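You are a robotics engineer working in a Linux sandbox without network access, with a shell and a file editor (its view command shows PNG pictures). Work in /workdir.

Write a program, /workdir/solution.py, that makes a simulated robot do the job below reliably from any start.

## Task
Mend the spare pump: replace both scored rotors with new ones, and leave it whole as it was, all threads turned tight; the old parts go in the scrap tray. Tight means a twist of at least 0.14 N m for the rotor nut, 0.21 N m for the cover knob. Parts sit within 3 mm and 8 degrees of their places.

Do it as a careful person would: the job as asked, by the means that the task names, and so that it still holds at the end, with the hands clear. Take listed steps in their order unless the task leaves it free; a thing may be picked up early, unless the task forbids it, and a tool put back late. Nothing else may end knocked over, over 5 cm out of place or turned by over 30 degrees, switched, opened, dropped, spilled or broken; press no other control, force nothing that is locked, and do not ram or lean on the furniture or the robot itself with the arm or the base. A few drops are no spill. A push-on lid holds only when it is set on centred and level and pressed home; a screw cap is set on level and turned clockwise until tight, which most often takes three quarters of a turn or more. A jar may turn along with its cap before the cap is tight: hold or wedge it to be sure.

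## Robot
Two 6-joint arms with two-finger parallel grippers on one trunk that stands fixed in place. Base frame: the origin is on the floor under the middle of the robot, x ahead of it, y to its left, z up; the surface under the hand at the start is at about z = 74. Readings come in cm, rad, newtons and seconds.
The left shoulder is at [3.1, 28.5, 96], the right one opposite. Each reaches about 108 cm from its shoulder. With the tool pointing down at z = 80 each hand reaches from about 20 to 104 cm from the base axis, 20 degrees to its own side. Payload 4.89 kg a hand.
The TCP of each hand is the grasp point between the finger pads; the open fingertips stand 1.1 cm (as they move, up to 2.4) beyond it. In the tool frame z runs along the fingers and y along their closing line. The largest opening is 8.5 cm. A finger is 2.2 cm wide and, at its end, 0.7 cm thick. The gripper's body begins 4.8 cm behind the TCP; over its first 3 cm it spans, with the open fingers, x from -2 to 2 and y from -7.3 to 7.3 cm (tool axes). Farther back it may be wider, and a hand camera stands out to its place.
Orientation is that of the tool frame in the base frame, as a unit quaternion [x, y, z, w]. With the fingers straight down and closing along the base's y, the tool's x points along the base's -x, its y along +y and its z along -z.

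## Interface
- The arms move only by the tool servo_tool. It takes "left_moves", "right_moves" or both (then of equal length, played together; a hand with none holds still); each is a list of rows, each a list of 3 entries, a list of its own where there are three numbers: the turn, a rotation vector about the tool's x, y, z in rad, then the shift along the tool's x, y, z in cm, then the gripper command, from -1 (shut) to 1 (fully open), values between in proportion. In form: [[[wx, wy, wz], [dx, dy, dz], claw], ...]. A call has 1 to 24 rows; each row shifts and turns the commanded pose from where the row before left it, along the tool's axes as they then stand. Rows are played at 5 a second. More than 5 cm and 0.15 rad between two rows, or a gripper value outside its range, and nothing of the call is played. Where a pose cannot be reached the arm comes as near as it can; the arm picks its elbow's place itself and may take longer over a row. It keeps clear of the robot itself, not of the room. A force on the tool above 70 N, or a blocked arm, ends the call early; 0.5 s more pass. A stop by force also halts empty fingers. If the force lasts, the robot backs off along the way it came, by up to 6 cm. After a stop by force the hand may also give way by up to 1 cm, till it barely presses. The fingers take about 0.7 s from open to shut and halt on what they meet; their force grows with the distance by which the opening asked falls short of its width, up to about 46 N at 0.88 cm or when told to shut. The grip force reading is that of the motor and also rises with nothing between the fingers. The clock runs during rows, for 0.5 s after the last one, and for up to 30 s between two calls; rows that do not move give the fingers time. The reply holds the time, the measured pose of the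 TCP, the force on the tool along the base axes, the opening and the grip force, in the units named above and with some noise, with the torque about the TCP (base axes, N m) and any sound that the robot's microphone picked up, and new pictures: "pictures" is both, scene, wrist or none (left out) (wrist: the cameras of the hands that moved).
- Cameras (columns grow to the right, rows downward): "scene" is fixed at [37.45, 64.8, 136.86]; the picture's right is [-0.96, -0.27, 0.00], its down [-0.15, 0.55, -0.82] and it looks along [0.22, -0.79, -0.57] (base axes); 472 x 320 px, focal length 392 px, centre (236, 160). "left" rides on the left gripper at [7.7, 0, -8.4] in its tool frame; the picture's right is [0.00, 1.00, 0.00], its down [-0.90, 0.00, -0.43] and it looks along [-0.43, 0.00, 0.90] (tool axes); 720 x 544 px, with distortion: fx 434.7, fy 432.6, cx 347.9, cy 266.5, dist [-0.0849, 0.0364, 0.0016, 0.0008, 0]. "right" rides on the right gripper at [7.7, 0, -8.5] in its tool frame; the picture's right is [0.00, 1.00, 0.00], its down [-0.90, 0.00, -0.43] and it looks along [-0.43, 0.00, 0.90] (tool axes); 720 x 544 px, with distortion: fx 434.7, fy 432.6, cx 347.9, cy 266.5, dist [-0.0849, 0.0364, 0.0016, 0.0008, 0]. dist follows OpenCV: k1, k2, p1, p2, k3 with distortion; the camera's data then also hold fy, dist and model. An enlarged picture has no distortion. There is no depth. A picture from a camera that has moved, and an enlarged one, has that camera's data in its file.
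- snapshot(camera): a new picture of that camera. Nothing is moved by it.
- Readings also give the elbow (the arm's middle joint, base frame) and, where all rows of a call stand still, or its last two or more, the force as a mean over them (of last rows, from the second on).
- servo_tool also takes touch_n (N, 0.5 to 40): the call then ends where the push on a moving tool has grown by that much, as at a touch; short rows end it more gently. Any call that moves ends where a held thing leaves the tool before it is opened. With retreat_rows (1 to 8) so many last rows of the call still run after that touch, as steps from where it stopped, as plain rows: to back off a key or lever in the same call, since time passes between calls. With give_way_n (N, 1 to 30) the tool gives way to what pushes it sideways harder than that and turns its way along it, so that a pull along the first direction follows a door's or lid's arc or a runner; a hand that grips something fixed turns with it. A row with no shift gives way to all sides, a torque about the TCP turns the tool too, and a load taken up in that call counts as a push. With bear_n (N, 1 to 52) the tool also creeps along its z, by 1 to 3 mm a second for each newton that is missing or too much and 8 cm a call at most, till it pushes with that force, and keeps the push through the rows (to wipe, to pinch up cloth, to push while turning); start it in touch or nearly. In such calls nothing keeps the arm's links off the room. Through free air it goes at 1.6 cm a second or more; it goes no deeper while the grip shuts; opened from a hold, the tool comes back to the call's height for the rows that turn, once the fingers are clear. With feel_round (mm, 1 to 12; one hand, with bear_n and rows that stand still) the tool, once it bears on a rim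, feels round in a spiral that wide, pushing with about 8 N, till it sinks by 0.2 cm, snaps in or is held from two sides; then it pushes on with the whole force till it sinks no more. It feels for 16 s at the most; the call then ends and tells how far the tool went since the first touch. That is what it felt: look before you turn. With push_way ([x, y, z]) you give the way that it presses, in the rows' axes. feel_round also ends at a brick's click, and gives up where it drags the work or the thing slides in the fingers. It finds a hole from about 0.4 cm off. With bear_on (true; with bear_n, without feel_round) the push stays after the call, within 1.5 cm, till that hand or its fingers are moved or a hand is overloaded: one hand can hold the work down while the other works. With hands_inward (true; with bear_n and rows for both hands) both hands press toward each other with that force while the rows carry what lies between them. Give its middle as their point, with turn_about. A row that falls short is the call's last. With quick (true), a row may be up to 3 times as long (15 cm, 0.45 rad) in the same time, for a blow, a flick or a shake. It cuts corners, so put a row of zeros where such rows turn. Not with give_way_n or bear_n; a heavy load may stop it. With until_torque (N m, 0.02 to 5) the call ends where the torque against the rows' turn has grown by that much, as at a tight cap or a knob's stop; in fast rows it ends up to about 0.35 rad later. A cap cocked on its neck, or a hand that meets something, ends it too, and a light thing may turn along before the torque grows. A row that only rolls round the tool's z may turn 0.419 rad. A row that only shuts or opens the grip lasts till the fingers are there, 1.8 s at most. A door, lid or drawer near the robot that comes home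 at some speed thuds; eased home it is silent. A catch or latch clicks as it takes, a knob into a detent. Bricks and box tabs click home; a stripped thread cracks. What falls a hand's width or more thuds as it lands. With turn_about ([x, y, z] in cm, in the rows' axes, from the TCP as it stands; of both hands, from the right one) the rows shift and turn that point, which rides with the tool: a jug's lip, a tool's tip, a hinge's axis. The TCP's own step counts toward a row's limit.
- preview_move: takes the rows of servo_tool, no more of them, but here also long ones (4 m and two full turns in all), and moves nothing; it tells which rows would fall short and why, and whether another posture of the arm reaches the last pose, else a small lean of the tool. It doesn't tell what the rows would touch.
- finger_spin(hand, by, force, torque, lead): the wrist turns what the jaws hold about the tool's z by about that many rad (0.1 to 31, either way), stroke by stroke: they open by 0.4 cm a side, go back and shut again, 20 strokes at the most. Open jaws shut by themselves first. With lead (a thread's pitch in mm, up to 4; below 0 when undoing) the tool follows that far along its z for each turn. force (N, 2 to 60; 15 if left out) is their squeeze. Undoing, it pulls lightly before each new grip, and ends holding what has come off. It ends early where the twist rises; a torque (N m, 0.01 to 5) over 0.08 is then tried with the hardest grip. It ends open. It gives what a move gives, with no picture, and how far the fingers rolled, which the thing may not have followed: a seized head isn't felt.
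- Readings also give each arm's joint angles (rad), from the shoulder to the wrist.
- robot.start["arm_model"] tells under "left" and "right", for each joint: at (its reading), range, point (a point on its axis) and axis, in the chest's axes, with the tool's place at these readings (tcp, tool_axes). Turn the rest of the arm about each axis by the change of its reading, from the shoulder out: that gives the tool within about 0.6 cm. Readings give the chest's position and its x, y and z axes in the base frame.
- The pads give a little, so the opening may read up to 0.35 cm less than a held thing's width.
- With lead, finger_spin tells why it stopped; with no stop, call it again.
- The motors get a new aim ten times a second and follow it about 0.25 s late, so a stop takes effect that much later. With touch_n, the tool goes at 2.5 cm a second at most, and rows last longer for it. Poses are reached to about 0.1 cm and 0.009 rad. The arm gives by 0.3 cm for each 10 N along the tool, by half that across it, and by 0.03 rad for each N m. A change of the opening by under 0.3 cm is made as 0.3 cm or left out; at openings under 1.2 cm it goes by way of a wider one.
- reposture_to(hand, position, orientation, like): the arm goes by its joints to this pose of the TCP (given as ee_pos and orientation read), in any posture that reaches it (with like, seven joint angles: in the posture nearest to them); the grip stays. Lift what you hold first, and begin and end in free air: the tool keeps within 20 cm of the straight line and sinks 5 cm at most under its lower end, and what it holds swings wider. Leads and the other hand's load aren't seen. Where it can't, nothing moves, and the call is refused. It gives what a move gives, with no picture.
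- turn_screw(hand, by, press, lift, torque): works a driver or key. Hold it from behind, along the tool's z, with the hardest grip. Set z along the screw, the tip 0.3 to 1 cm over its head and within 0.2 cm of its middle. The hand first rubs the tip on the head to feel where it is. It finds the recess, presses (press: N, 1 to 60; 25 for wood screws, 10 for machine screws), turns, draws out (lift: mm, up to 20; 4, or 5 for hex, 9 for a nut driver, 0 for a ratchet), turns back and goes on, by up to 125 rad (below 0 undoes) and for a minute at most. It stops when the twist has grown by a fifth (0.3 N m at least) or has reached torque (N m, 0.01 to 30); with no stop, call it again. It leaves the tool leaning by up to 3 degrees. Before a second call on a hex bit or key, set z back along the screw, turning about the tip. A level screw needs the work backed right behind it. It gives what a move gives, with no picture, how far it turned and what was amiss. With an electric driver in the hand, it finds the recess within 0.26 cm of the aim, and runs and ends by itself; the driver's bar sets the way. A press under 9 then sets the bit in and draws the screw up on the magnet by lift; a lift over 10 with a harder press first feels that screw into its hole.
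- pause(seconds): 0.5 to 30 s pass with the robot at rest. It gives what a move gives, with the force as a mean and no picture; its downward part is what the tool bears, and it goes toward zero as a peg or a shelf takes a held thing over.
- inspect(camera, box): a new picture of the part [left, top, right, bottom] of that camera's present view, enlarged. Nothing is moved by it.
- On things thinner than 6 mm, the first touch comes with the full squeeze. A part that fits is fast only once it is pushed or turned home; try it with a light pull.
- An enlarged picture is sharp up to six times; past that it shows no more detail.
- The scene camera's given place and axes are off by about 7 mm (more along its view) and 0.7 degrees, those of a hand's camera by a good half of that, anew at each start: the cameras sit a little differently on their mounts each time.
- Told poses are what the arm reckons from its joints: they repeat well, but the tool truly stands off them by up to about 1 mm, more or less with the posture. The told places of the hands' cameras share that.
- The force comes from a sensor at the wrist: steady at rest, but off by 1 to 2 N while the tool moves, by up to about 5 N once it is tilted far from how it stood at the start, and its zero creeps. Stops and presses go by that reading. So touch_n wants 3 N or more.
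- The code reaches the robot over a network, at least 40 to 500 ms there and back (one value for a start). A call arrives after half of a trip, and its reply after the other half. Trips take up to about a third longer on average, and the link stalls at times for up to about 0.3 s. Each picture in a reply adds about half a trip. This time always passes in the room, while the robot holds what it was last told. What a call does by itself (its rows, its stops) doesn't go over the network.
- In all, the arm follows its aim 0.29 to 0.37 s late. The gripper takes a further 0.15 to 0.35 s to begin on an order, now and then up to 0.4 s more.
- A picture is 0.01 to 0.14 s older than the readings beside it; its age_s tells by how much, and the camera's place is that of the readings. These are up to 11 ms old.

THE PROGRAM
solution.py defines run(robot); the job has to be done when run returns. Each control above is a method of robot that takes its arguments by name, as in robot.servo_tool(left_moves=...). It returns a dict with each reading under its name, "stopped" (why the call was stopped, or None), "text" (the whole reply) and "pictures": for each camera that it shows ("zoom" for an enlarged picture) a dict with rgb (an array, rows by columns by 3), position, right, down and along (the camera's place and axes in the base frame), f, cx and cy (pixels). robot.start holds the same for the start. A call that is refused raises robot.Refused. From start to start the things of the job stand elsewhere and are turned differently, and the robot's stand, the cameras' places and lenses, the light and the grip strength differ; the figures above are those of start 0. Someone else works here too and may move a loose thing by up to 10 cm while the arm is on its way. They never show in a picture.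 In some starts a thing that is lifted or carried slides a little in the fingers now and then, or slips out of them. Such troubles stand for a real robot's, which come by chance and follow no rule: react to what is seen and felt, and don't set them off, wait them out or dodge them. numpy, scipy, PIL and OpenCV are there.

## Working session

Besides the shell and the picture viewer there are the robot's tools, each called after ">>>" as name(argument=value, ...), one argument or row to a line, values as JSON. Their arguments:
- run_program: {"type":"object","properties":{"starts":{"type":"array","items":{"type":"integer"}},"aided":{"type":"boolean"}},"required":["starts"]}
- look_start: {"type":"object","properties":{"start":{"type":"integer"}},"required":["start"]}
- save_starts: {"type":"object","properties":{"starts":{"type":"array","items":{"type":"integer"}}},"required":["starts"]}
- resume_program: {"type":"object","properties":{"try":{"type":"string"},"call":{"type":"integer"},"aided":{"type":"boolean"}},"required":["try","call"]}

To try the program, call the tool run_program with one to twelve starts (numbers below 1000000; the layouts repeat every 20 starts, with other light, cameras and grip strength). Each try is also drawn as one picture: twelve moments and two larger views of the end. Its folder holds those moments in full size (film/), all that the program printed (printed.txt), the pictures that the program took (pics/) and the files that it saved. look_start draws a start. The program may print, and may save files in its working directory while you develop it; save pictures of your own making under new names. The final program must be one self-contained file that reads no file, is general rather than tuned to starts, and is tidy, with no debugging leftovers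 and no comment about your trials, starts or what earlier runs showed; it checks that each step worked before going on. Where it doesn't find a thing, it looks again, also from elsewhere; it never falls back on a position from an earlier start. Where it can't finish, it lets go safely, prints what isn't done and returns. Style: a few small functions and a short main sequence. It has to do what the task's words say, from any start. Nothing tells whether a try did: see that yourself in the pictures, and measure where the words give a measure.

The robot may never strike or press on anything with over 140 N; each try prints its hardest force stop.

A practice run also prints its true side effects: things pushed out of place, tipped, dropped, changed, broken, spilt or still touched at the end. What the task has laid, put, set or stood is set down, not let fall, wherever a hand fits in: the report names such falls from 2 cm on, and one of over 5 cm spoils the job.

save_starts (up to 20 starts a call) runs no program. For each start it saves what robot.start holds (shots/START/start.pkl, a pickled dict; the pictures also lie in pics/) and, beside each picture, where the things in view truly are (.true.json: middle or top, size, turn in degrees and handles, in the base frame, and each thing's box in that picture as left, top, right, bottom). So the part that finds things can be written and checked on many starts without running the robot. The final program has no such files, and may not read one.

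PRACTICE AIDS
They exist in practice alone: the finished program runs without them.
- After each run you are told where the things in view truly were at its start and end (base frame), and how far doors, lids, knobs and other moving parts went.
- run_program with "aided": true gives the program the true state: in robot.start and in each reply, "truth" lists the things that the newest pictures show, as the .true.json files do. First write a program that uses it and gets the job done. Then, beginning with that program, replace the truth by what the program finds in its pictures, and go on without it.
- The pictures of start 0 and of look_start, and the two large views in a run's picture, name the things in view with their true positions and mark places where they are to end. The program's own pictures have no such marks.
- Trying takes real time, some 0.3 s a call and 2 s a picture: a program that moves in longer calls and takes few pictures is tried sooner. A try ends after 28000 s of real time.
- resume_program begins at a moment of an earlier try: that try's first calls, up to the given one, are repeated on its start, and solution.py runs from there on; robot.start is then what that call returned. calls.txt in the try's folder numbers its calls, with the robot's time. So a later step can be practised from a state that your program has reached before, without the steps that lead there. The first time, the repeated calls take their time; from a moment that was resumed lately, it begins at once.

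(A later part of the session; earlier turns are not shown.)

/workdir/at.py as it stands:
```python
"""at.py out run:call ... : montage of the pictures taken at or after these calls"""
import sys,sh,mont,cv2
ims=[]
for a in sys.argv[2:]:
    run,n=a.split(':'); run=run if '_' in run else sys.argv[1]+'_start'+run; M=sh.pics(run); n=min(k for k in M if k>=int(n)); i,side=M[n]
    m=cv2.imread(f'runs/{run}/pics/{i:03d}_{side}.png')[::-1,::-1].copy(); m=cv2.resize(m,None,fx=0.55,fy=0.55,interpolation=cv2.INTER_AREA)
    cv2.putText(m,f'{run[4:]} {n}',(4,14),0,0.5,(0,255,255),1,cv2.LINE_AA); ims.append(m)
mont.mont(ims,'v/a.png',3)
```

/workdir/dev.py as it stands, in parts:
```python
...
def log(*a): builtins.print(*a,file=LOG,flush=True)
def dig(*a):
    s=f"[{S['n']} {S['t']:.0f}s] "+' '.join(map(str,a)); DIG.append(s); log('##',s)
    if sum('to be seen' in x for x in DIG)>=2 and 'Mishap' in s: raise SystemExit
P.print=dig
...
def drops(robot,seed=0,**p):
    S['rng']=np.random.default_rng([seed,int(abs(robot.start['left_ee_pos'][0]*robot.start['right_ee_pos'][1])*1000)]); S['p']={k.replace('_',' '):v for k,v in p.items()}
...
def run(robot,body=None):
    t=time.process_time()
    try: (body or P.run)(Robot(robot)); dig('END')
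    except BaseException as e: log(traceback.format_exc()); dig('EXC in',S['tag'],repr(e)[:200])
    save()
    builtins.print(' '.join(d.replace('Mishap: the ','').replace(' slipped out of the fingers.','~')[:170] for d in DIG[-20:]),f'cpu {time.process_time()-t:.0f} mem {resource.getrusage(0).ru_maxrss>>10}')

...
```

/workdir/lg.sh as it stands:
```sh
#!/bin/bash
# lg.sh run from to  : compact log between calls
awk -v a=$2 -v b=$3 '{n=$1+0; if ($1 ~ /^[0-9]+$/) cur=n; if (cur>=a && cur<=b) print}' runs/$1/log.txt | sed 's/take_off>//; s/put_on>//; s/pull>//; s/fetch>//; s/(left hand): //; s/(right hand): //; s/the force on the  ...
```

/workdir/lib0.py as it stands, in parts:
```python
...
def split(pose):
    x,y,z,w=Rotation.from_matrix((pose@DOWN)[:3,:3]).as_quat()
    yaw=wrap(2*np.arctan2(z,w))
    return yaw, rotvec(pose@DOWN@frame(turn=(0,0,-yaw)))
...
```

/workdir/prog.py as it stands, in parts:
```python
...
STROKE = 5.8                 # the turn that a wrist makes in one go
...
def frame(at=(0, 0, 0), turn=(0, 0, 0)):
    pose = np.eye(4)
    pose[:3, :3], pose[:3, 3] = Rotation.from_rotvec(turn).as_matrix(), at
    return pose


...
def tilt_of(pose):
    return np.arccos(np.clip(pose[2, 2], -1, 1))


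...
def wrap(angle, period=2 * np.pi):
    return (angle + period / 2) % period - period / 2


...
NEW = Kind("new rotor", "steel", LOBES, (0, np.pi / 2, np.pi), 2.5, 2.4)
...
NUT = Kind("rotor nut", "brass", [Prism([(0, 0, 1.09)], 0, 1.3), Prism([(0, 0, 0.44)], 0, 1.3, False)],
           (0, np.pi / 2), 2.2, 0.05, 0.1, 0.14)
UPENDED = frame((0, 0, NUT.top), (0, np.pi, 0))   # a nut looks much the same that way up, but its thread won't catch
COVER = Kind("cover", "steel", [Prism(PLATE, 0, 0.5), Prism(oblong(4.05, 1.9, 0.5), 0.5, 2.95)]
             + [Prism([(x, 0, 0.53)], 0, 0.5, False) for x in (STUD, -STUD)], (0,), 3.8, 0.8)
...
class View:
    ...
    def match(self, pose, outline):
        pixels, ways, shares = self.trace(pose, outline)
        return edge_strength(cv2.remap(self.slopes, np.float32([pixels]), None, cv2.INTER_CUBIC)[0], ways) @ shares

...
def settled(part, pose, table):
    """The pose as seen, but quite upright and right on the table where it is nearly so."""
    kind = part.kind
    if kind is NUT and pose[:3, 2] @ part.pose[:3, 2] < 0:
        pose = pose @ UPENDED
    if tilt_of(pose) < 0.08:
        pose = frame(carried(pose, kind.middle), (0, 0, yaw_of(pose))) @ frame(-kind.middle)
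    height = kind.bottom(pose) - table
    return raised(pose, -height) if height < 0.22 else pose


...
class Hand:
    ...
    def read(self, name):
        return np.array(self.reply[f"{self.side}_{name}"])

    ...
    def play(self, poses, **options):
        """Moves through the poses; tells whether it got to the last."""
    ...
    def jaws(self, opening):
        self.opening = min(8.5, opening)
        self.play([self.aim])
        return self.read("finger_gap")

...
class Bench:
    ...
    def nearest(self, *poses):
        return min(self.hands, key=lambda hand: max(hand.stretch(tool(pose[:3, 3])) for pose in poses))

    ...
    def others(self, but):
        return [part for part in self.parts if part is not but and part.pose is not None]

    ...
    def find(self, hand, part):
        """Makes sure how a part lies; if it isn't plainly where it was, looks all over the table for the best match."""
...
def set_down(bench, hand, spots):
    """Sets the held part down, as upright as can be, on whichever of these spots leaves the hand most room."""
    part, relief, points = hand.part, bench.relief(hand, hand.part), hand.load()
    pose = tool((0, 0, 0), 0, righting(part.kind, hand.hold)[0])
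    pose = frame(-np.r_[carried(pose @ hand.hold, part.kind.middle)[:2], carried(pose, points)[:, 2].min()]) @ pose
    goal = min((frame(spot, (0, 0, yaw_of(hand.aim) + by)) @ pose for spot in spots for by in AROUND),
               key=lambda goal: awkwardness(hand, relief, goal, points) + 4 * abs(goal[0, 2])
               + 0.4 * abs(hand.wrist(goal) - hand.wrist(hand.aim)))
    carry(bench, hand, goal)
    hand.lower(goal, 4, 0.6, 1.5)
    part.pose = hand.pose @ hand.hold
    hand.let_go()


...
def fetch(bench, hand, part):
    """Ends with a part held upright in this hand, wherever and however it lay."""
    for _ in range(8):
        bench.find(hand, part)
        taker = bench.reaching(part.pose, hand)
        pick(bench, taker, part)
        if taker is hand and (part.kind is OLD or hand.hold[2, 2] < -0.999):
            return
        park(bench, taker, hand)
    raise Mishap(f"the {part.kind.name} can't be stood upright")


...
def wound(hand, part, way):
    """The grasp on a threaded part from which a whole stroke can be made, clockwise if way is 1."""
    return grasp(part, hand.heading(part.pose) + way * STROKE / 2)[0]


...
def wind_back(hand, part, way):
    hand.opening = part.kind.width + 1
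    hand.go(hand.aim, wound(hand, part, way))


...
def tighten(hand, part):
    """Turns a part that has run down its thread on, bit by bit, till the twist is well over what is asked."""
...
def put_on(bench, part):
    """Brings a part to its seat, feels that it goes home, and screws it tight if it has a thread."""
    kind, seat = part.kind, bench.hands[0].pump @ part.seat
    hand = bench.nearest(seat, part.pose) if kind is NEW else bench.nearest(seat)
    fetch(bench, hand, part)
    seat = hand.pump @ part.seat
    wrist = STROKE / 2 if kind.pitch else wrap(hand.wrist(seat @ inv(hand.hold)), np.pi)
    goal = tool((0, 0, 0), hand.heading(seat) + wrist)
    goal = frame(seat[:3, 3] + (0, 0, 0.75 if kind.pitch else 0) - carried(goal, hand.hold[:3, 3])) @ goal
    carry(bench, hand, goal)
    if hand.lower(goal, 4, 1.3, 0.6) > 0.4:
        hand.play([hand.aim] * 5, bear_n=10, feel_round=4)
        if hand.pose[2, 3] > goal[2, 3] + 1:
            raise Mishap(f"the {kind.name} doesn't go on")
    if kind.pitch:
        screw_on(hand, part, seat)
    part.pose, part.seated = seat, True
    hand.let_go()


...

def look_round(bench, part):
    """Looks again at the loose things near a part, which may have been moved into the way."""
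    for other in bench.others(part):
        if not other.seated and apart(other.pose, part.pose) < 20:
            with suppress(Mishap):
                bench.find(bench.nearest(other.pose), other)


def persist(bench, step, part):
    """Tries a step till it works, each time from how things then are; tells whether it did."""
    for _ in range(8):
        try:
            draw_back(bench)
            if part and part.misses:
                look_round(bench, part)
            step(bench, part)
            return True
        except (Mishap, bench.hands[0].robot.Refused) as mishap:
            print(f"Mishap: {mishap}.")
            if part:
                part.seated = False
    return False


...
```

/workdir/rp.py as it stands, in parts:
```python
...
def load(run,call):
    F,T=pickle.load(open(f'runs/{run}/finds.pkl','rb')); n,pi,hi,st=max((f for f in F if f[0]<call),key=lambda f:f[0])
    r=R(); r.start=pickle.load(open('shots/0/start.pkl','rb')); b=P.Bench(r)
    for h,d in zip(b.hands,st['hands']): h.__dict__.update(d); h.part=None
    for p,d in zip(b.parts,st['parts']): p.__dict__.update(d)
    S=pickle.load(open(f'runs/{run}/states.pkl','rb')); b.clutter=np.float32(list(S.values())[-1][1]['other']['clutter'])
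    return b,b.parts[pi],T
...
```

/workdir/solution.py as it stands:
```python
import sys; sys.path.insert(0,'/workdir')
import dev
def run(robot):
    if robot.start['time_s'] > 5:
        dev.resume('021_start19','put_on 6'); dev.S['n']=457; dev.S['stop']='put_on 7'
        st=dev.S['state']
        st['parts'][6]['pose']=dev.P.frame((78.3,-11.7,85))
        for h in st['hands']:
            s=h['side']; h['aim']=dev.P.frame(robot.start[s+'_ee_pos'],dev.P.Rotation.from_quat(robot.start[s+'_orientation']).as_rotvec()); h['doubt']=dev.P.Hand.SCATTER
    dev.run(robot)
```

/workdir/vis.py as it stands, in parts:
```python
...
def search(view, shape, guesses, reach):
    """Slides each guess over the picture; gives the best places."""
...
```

```bash
cd /workdir && ./lg.sh 023_start19 498 507 170 | grep -v " fit"; ./lg.sh 023_start19 556 594 130 | grep -v "fly>go" | grep -v "fit1" | head -40; python at.py 023 19:491 19:506 19:536 19:552 19:560 19:591
```

```text
498 1111.5 r set_down>carry>go x3 [65.96 -5.13 78.99] y28.5 t35.5 e[ 0.01 -0. -0.01] F[ 0.1 1.1 -2.1] Tz-0.05 g2.2 w-0.14 
499 1114.8 r park>set_down>carry x13 [59.49 -9.01 78.99] y88.3 t39.3 e[ 0.03 0.03 -0.01] F[0.3 2.6 0.6] Tz-0.03 g2.2 w-0.88 
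500 1115.9 r set_down>carry>go x2 [59.42 -9.05 77.97] y88.3 t39.3 e[-0.04 -0.01 -0.03] F[0.3 2.7 0.9] Tz-0.02 g2.2 w-0.88 
501 1117.0 r park>set_down>carry x2 [59.45 -9.04 78.01] y88.4 t55.0 e[-0.02 -0. 0.01] F[0.4 3.7 1.1] Tz-0.02 g2.2 w-0.67 
502 1118.2 r set_down>carry>go x2 [59.44 -9.06 77.99] y88.4 t54.8 e[-0.03 -0.02 -0.01] F[0.1 3.6 1. ] Tz0.0 g2.2 w-0.67 
503 1119.5 r park>set_down>lower x15 [59.48 -9.06 77.38] y88.4 t54.8 e[ 0.01 -0.02 2.72] F[0.3 3.7 1. ] Tz-0.01 g2.2 w-0.67 {'touch_n': 4} 4 TOUCH
504 1120.8 r set_down>let_go>jaws x1 [59.48 -9.06 77.4 ] y88.2 t54.9 e[ 0.01 -0.02 0.02] F[0.1 3.9 1.3] Tz0.0 g3.68 w-0.67 
505 1123.3 r set_down>let_go>go x8 [59.44 -9.03 93.49] y88.2 t54.9 e[-0.02 0.01 0.1 ] F[0.2 3.8 1. ] Tz0.0 g3.68 w-0.68 
506 1127.7 r look>fly>go x14 [ 59.43 -11.2 93.36] y0.2 t0.3 e[ 0.01 0.02 -0.04] F[ 0.1 0.9 -0.5] Tz-0.01 g8.48 w0.30 
507 1127.7 snapshot {'camera': 'right'} find>examine>look
 found rotor nut [57.86 -4.85 73.89] y2.1 t0.0 | d[-0.14 -0.05 -0.06] dy0 T180
556 1216.3 r pick>grip>lower x11 [58.37 -8.24 77.16] y14.9 t0.3 e[0.07 0.03 0.64] F[0.1 0.6 0.8] Tz-0.01 g3.68 w0.10 {'touch_n': 8
## [556 1216s] Mishap: something is in the way of the fingers at the rotor nut.
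557 1217.6 r draw_back>let_go>jaws x1 [58.37 -8.25 77.16] y14.9 t0.3 e[0.07 0.02 0. ] F[ 0.5 0.4 -0.3] Tz0.0 g5.16 w0.10 
558 1220.0 r draw_back>let_go>go x8 [58.31 -8.23 93.35] y14.8 t0.3 e[ 0.01 0.04 -0.04] F[ 0.4 0.4 -0.9] Tz-0.01 g5.16 w0.10 
560 1222.3 snapshot {'camera': 'right'} find>examine>look
562 1225.2 snapshot {'camera': 'right'} find>examine>look
564 1228.5 snapshot {'camera': 'right'} find>examine>look
 fit3 cover knob 0.32 c[0.05 0.11] [85.1 -8.66 82.57] y132.8 t86.5 | d[25.56 5.38 6.41] dy0 T180
 fit3 cover knob 0.32 c[0.38 0.4 ] [78.5 -2.52 83.34] y-125.3 t91.0 | d[22.23 8.44 7. ] dy0 T180
 fit3 cover knob 0.33 c[0.38 0.4 ] [78.53 -2.5 83.31] y-169.6 t90.7 | d[22.25 8.46 6.98] dy0 T180
 fit3 cover knob 0.33 c[0.38 0.4 ] [78.5 -2.51 83.33] y-159.2 t90.7 | d[22.23 8.45 7. ] dy0 T180
 fit3 cover knob 0.34 c[0.07 0.23] [85.23 -2.83 81.5 ] y98.0 t132.5 | d[26.09 8.37 3.68] dy0 T180
567 1264.8 snapshot {'camera': 'left'} find>survey>look
569 1267.0 snapshot {'camera': 'left'} find>survey>look
571 1269.1 snapshot {'camera': 'left'} find>survey>look
574 1274.3 snapshot {'camera': 'right'} find>survey>look
576 1276.6 snapshot {'camera': 'right'} find>survey>look
578 1278.7 snapshot {'camera': 'right'} find>survey>look
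581 1287.1 snapshot {'camera': 'left'} find>examine>look
583 1289.8 snapshot {'camera': 'left'} find>examine>look
585 1293.1 snapshot {'camera': 'left'} find>examine>look
 fit3 cover knob 0.68 c[0.91 0.05] [72.31 19.4 74.8 ] y154.6 t78.8 | d[ 0.02 0.04 -0.06] dy0 T78
 found cover knob [72.31 19.4 74.8 ] y154.6 t78.8 | d[ 0.02 0.04 -0.07] dy0 T78
588 1301.8 snapshot {'camera': 'right'} find>examine>look
590 1304.4 snapshot {'camera': 'right'} find>examine>look
592 1307.7 snapshot {'camera': 'right'} find>examine>look
 fit3 rotor nut 0.81 c[0.4 0. ] [58.36 -8.28 73.67] y-7.4 t0.5 | d[-0.05 -0.08 -0.28] dy0 T0
 found rotor nut [58.35 -8.28 73.89] y-7.4 t0.0 | d[-0.05 -0.08 -0.06] dy0 T0
594 1313.7 r grip>lower>go x4 [58.33 -8.29 81.52] y30.0 t0.2 e[-0.02 -0.01 -0. ] F[ 0.2 0.6 -0.1] Tz-0.01 g3.64 w-0.17 
```

View /workdir/v/a.png

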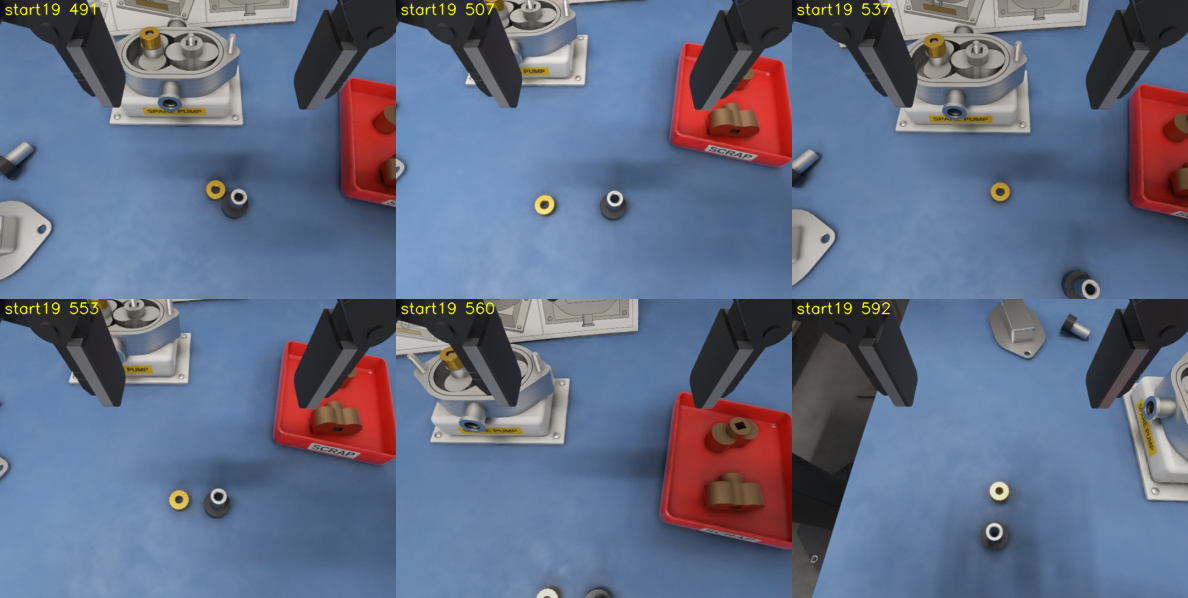

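```bash
cd /workdir && cat > t44.py <<'EOF'
import pickle,glob,re,numpy as np,prog as P
names=['tray','new','new','old','old','nut','nut','cover','knob','knob']
for d in sorted(glob.glob('runs/017_*')+glob.glob('runs/021_*')):
    try: F,T=pickle.load(open(d+'/finds.pkl','rb'))
    except Exception as e: print(d,'none'); continue
    out=[]; L=open(d+'/log.txt').read().split('\n'); cur=0; founds=[]; mis=[]
    for l in L:
        m=re.match(r' *(\d+) +\d+\.\d ',l)
        if m: cur=int(m[1])
        m=re.match(r' +found (\D+) \[(.*?)\] y\S+ t(\S+)',l)
        if m: founds.append((cur,m[1],np.array(m[2].split(),float),float(m[3])))
        if l.startswith('## ') and 'slipped' in l: mis.append(cur)
    for n,pi,hi,st in F:
        f=[x for x in founds if x[0]>n]
        p=st['parts'][pi]['pose']
        if not f or p is None or any(0<=n-m<6 for m in mis): continue
        dd=np.linalg.norm(f[0][2][:2]-p[:2,3])
        if dd>2.5 and P.tilt_of(p)<0.1: out.append(f'{names[pi]}{pi}@{n}:{dd:.0f}cm t{f[0][3]:.0f}')
    print(d[5:],out)
EOF
python t44.py
```

```text
017_start11 ['nut5@318:9cm t0']
017_start13 []
017_start17 ['nut5@304:6cm t0']
017_start2 []
017_start4 []
017_start5 ['new2@332:6cm t0']
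017_start6 []
017_start7 []
017_start8 ['nut6@362:8cm t0']
017_start9 []
021_start0 ['cover7@531:11cm t64']
021_start1 []
021_start10 []
021_start12 []
021_start14 []
021_start15 ['nut6@447:10cm t0']
021_start16 []
021_start18 []
021_start19 ['knob8@564:6cm t78', 'knob9@628:8cm t180']
021_start3 []
021_start8 []
021_start9 ['tray0@270:4cm t0']
```

```bash
cd /workdir && python - <<'EOF'
s=open('prog.py').read()
a=s.index('def look_round('); b=s.index('def persist(')
s=s[:a]+'''def take_stock(bench, but):
    """Looks again at the loose things, since one may have been moved into the way."""
    for part in bench.others(but):
        if not part.seated:
            with suppress(Mishap):
                bench.find(bench.nearest(part.pose), part)


'''+s[b:]
s=s.replace('look_round(bench, part)','take_stock(bench, part)')
open('prog.py','w').write(s)
s=open('solution.py').read()
s=s.replace("        for h in st","        st['parts'][9]['pose']=dev.P.frame((65.3,-6.6,78.4),(3.1415,0,0))\n        for h in st")
open('solution.py','w').write(s)
EOF
```

```text
(no output)
```

>>> resume_program(
  try="021_start19",
  call=457,
  aided=true,
)

```text
start 19: the program ran to its end; ended at 1397 s after 192 calls; force stops 0; side effects: none; picture: runs/024_start19/film.png
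truly, at the start (base frame, cm): new rotor middle [73.1, 21.5, 75.8], turned -46.0 degrees; new rotor middle [68.2, 6.5, 75.8], turned 4.0 degrees; pump cover middle [81.5, 0.5, 83.3], turned -90.0 degrees; cover knob middle [81.5, 7.3, 84.5], turned -90.0 degrees; cover knob middle [81.5, -6.3, 84.5], turned -90.0 degrees; scrap tray top [72.9, -28.9, 74.4], turned -103.0 degrees; scrap tray middle [72.9, -28.9, 75.5], turned -103.0 degrees
truly, at the end (base frame, cm): new rotor middle [81.5, -1.8, 81.1], turned -90.0 degrees; new rotor middle [81.5, 2.7, 81.1], turned 0.0 degrees; pump cover middle [60.3, 21.4, 75.5], turned -75.0 degrees; rotor nut middle [81.5, 2.7, 83.6], turned -23.0 degrees; rotor nut middle [81.5, -1.8, 83.6], turned 116.0 degrees; cover knob middle [70.3, 20.3, 75.3], turned -120.0 degrees; cover knob middle [65.0, -5.8, 76.2], turned 17.0 degrees; scored rotor middle [76.7, -29.8, 76.2], turned -75.0 degrees; scored rotor middle [69.2, -28.1, 75.9], turned 87.0 degrees; scrap tray top [72.9, -28.9, 74.4], turned -103.0 degrees; pump leaflet middle [104.6, 2.8, 87.3], turned -82.0 degrees; scrap tray middle [72.9, -28.9, 75.5], turned -103.0 degrees
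[479 1076s] rotor nut's thread didn't catch. [502 1113s] rotor nut~ [548 1190s] rotor nut's thread didn't catch. [649 1397s] EXC in put_on 6 SystemExit() cpu 6 mem 186
```

```bash
cd /workdir && ./lg.sh 024_start19 485 625 170 | grep -v " fit" | grep -v "carry\|fly>go\|stroke\|wind_back\|snapshot\|tighten\|let_go>go\|lower>go\|grip>go\|let_go"; ./lg.sh 024_start19 496 503 170
```

```text
489 1091.1 r park>set_down>lower x15 [66.32 2.18 77.43] y-87.0 t54.8 e[0.04 0.01 2.63] F[ 1. -1.3 -3.4] Tz0.17 g2.2 w1.78 {'touch_n': 4} 4 TOUCH
 found rotor nut [66.18 4.97 75.19] y0.8 t180.0 | d[-0.02 1.07 -1.66] dy0 T125
496 1107.3 r pick>grip>lower x12 [65.42 4.47 76.66] y30.8 t35.5 e[ 0.02 -0.03 -0.01] F[ 0.3 1.1 -1.3] Tz-0.03 g3.76 w-0.05 {'touch_n': 8} 
499 1110.0 r pick>grip>jaws x1 [65.62 4.58 76.67] y29.8 t35.5 e[-0.02 0.01 0. ] F[ 0.3 0.5 -1.5] Tz0.02 g2.2 w-0.04 
## [502 1113s] Mishap: the rotor nut slipped out of the fingers.
 found rotor nut [65.87 1.22 75.19] y0.3 t180.0 | d[-0.03 -0.08 -0.06] dy0 T180
509 1127.5 r pick>grip>lower x11 [65.04 0.92 76.71] y15.2 t35.6 e[ 0.05 -0.06 0.04] F[ 0.1 1. -1.1] Tz-0.05 g3.68 w0.18 {'touch_n': 8} 
512 1130.3 r pick>grip>jaws x1 [65.25 0.97 76.7 ] y20.4 t35.6 e[ 0.03 -0.01 0.02] F[ 0. 0.9 -1.2] Tz-0.05 g2.2 w0.09 
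522 1146.4 r park>set_down>lower x15 [ 59.39 -17.13 76.28] y-84.9 t55.1 e[-0.01 0.03 1.62] F[ 0.6 -1.4 -1.3] Tz0.13 g2.2 w1.17 {'touch_n': 4} 9 TOUCH
 found rotor nut [ 59.46 -13.07 73.89] y-2.9 t0.0 | d[-0.04 -0.07 -0.06] dy0 T180
529 1161.5 r pick>grip>lower x12 [ 59.45 -13.07 76.55] y14.9 t0.2 e[-0.01 -0. 0.02] F[ 0.1 0.7 -0.1] Tz0.01 g3.76 w0.01 {'touch_n': 8} 
532 1164.2 r pick>grip>jaws x1 [ 59.46 -13.08 76.56] y12.9 t0.2 e[-0.02 -0.03 0.03] F[0.1 0.6 0. ] Tz-0.01 g2.2 w0.05 
546 1184.7 r lower x12 [81.55 -1.74 85.62] y-175.0 t0.3 e[0.03 0.07 0.01] F[ 0.4 0.5 -0.5] Tz0.01 g2.2 w-2.90 {'touch_n': 4} 
548 1189.8 r screw_on>comes_off x2 [81.51 -1.81 85.8 ] y-147.0 t0.1 e[-0.01 -0. 0. ] F[ 0.1 0.4 -0.9] Tz0.0 g2.2 w2.90 
## [548 1190s] Mishap: the rotor nut's thread didn't catch.
558 1205.9 r park>set_down>lower x15 [66.35 2.18 76.38] y-87.2 t54.9 e[0.07 0. 1.54] F[ 1.3 -1.2 -2.2] Tz0.19 g2.2 w1.79 {'touch_n': 4} 9 TOUCH
 found rotor nut [66.34 5.18 75.19] y2.6 t180.0 | d[-0.06 -0.02 -0.06] dy0 T180
565 1222.2 r pick>grip>lower x11 [65.49 4.72 76.65] y32.5 t35.2 e[-0.08 0.04 -0.02] F[ 0.6 0.4 -1.2] Tz0.03 g3.68 w-0.08 {'touch_n': 8} 
568 1224.8 r pick>grip>jaws x1 [65.75 4.72 76.68] y37.4 t35.6 e[-0.02 0. 0.01] F[ 0.4 0.4 -1.4] Tz0.03 g2.2 w-0.17 
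582 1244.8 r park>set_down>lower x15 [ 59.48 -17.16 76.26] y-82.7 t54.9 e[-0. -0.03 1.6 ] F[ 0.3 -1.9 -0.9] Tz0.14 g2.2 w1.11 {'touch_n': 4} 8 TOUCH
 found rotor nut [ 59.26 -15.81 74.98] y97.8 t89.7 | d[-0.03 0.03 -0.12] dy0 T90
593 1269.3 r pick>grip>lower x11 [ 59.07 -14.2 76.66] y-82.1 t35.4 e[ 0.02 0.03 -0.01] F[-0.1 2.3 1.2] Tz-0.02 g3.72 w1.98 {'touch_n': 8} 
596 1272.4 r pick>grip>jaws x1 [ 59.04 -14.43 76.68] y-82.1 t35.4 e[0.01 0.02 0.01] F[-0.2 2.6 1.1] Tz-0.02 g2.2 w1.98 
602 1282.1 r park>set_down>lower x15 [ 59.51 -16.68 76.3 ] y-82.0 t54.3 e[ 0.08 -0.01 1.63] F[ 1.1 -0.9 -2.6] Tz0.16 g2.2 w1.12 {'touch_n': 4} 8 TOUCH
 found rotor nut [ 59.14 -15.59 73.89] y-3.2 t0.0 | d[-0.06 0.01 -0.06] dy0 T0
609 1296.9 r pick>grip>lower x11 [ 59.12 -15.63 76.52] y15.2 t0.3 e[-0.02 -0.04 -0.01] F[0. 0.4 0.2] Tz0.0 g3.68 w-0.03 {'touch_n': 8} 
612 1299.6 r pick>grip>jaws x1 [ 59.12 -15.63 76.53] y15.2 t0.3 e[-0.04 -0. 0. ] F[0.2 0.5 0.3] Tz0.01 g2.2 w-0.03 
496 1107.3 r pick>grip>lower x12 [65.42 4.47 76.66] y30.8 t35.5 e[ 0.02 -0.03 -0.01] F[ 0.3 1.1 -1.3] Tz-0.03 g3.76 w-0.05 {'touch_n': 8} 
497 1107.3 snapshot {'camera': 'right'} pick>grip>look
 fit1 rotor nut 0.72 c[0.54 0. ] [66.44 5.03 75.19] y-0.1 t180.0 | d[ 0.24 1.13 -1.66] dy0 T125
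498 1108.7 r pick>grip>go x2 [65.62 4.58 76.67] y29.8 t35.5 e[-0.02 0.01 0. ] F[ 0.3 0.7 -1.4] Tz-0.01 g3.76 w-0.04 
499 1110.0 r pick>grip>jaws x1 [65.62 4.58 76.67] y29.8 t35.5 e[-0.02 0.01 0. ] F[ 0.3 0.5 -1.5] Tz0.02 g2.2 w-0.04 
500 1111.5 r set_down>carry>go x3 [65.63 4.57 77.96] y29.8 t35.5 e[-0.01 -0. -0.03] F[ 0.4 0.9 -2.1] Tz-0.02 g2.2 w-0.04 
501 1112.4 r park>set_down>carry x1 [65. 2.42 77.98] y28.2 t32.2 e[ 0.01 0.02 -0.02] F[ 0.5 1.2 -1.5] Tz-0.05 g2.16 w-0.03 
502 1113.2 r set_down>carry>go x2 [64.98 2.42 78.92] y28.2 t32.2 e[-0.01 0.02 -0.08] F[ 0.4 1.1 -1.6] Tz-0.05 g0.0 w-0.03 2 the held thing left the tool; the commanded po
## [502 1113s] Mishap: the rotor nut slipped out of the fingers.
503 1114.5 r draw_back>let_go>jaws x1 [64.99 2.42 78.94] y28.2 t32.2 e[0.01 0. 0.02] F[ 0.1 0.9 -1.5] Tz-0.05 g1.48 w-0.03 
```

```bash
cd /workdir && sed -i 's/    hand.lower(goal, 4, 0.6, 1.5)/    hand.lower(goal, 6, 0.6, 1.5)/' prog.py && cat > t45.py <<'EOF'
import glob,re,numpy as np
for f in sorted(glob.glob('runs/017_*/log.txt'))[:10]:
    out=[];seq=[];kind=''
    for l in open(f):
        if l.startswith('====='):
            if seq: out.append(kind+' '+' '.join(seq)); 
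            seq=[]; kind=l.split()[4] if len(l.split())>4 else ''
        m=re.search(r'tighten(\S*) x\d+ .* Tz(\S+)',l)
        if m: seq.append(('|' if 'go' in m[1] else 'j' if 'jaws' in m[1] else '')+m[2].replace('0.','.'))
    print(f[5:-8],' ; '.join(out))
EOF
python t45.py; grep -rn "crack" runs/*/log.txt runs/*/printed.txt 2>/dev/null | head -3; grep -n -i "torque\|strip" NOTES* notes* 2>/dev/null | head
```

```text
017_start11 nut |-.01 j.01 .12 .14 .14 .22 ; nut |-.01 j.0 .13 .15 .19 .23 ; knob |.02 j.02 .04 .02 .01 .14 .22 .24 .32 .3 .34 ; knob |.01 j.02 .01 -.03 .07 .25 .23 .33
017_start13 nut |-.01 j.02 .18 .2 ; nut |.01 j.02 .18 .18 .2 .17 .24 ; knob |.01 j.06 .15 .15 .37 ; knob |.0 j.09 .1 .34
017_start17 nut |-.01 j-.01 .09 .12 .15 .18 .18 .19 .15 .17 .2 ; nut |-.02 j-.02 .14 .15 .21 ; knob |-.03 j.07 .26 .31 ; knob |.0 j-.07 .25 .2 .28 .3 .33
017_start2 nut |-.01 j-.04 .12 .17 .18 .2 ; nut |.05 j.07 .18 .23 .26 ; knob |-.02 j-.08 .33 ; knob |.02 j.12 .17 .3 .43
017_start4 nut |.01 j.02 .18 .19 .21 .22 ; nut |.02 j.02 .16 .21 .22 .21 .21 .23 ; knob |.01 j-.09 .1 .41 ; knob |.02 j-.01 .07 .05 .15 .15 .31 .36
017_start5 nut |.02 j.04 .21 .22 .24 ; nut |.01 j.0 .16 .2 .23 ; knob |.01 j-.04 .16 .23 .39 ; knob |.02 j.02 .15 .34
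017_start6 nut |.0 j.04 .1 .14 .19 .23 ; nut |-.01 j.01 .18 .22 ; knob |.01 j.0 .28 .32 ; knob |-.01 j.06 .27 .37
017_start7 nut |-.03 j-.02 .13 .19 ; nut |-.03 j-.03 .11 .15 .18 ; knob |-.04 j-.05 .2 .27 ; knob |-.03 j-.01 -.03 -.01 .06 .11 .09 .26 .3
017_start8 nut |.03 j.04 .2 .22 .22 .22 .23 .22 .28 ; nut |.03 j.04 .19 .2 .21 .26 ; knob |-.01 j.0 -.02 .03 .09 .08 .22 .17 .35 ; knob |.04 j.09 .1 .26 .21 .27 .31 .17 .11 .25 .26 .32 .42
017_start9 nut |.02 j-.01 .23 ; nut |.02 j.03 .15 .17 .2 .23 ; knob |.01 j.06 .18 .25 .33 ; knob |.01 j.08 .15 .27 .43
```

```bash
cd /workdir && python - <<'EOF'
s=open('prog.py').read()
def rep(a,b):
    global s
    assert s.count(a)==1,(s.count(a),a)
    s=s.replace(a,b)
rep('''    """The pose as seen, but quite upright and right on the table where it is nearly so."""
    kind = part.kind
    if kind is NUT and pose[:3, 2] @ part.pose[:3, 2] < 0:
        pose = pose @ UPENDED
''','''    """The pose as seen, but the same way round as before, and upright and on the table where it is nearly so."""
    kind = part.kind
    if kind is NUT and pose[:3, 2] @ part.pose[:3, 2] < 0:
        pose = pose @ UPENDED
    if kind is COVER and pose[:3, 0] @ part.pose[:3, 0] < 0:
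        pose = pose @ frame(turn=(0, 0, np.pi))
''')
rep('''    wrist = STROKE / 2 if kind.pitch else wrap(hand.wrist(seat @ inv(hand.hold)), np.pi)
''','''    wrist = STROKE / 2 if kind.pitch else hand.wrist(seat @ inv(hand.hold))
    if kind is NEW or abs(wrist) > STROKE / 2:
        wrist = wrap(wrist, np.pi)
''')
rep('''    for _ in range(8):
        try:''','''    for _ in range(10):
        try:''')
open('prog.py','w').write(s)
s=open('dev.py').read()
s+='''
def breakaway():
    """Measures the twist that undoes each thread, as found and as left."""
    def measure(hand,part,tag):
        zero=S.get('zero',0); T=[]
        for _ in range(14):
            hand.play([hand.aim@P.frame(turn=(0,0,-0.025))]*2); T.append(-float(hand.read('ft_torque')[2]))
        log('BREAK',tag,part.kind.name,T); S.setdefault('br',[]).append(f'{tag[0]}{part.kind.name[-3:]}{max(T):.2f}')
    t0=P.tighten
    def tighten(hand,part):
        t0(hand,part); P.wind_back(hand,part,0); hand.jaws(0); measure(hand,part,'left')
        t0(hand,part)
    P.tighten=tighten
    g0=P.grip
    def grip(hand,part,pose,width):
        first=part.seated and part.kind.pitch
        if first: g0(hand,part,P.wound(hand,part,0),width); measure(hand,part,'found'); P.wind_back(hand,part,-1); hand.jaws(0)
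        else: g0(hand,part,pose,width)
    P.grip=grip
'''
s=s.replace("if sum('to be seen' in x for x in DIG)>=2","if sum('to be seen' in x for x in DIG)>=2")
s=s.replace("f'cpu {time.process_time()-t:.0f}","' '.join(S.get('br',[])),f'cpu {time.process_time()-t:.0f}")
open('dev.py','w').write(s)
EOF
cat > solution.py <<'EOF'
import sys; sys.path.insert(0,'/workdir')
import dev
def run(robot):
    dev.drops(robot,2,cover_knob=0.35,rotor_nut=0.4,cover=0.45,new_rotor=0.45,scored_rotor=0.35)
    if int(abs(robot.start['left_ee_pos'][0])*100)%2: dev.breakaway()
    dev.run(robot)
EOF
python -c "import prog"
```

```text
(no output)
```

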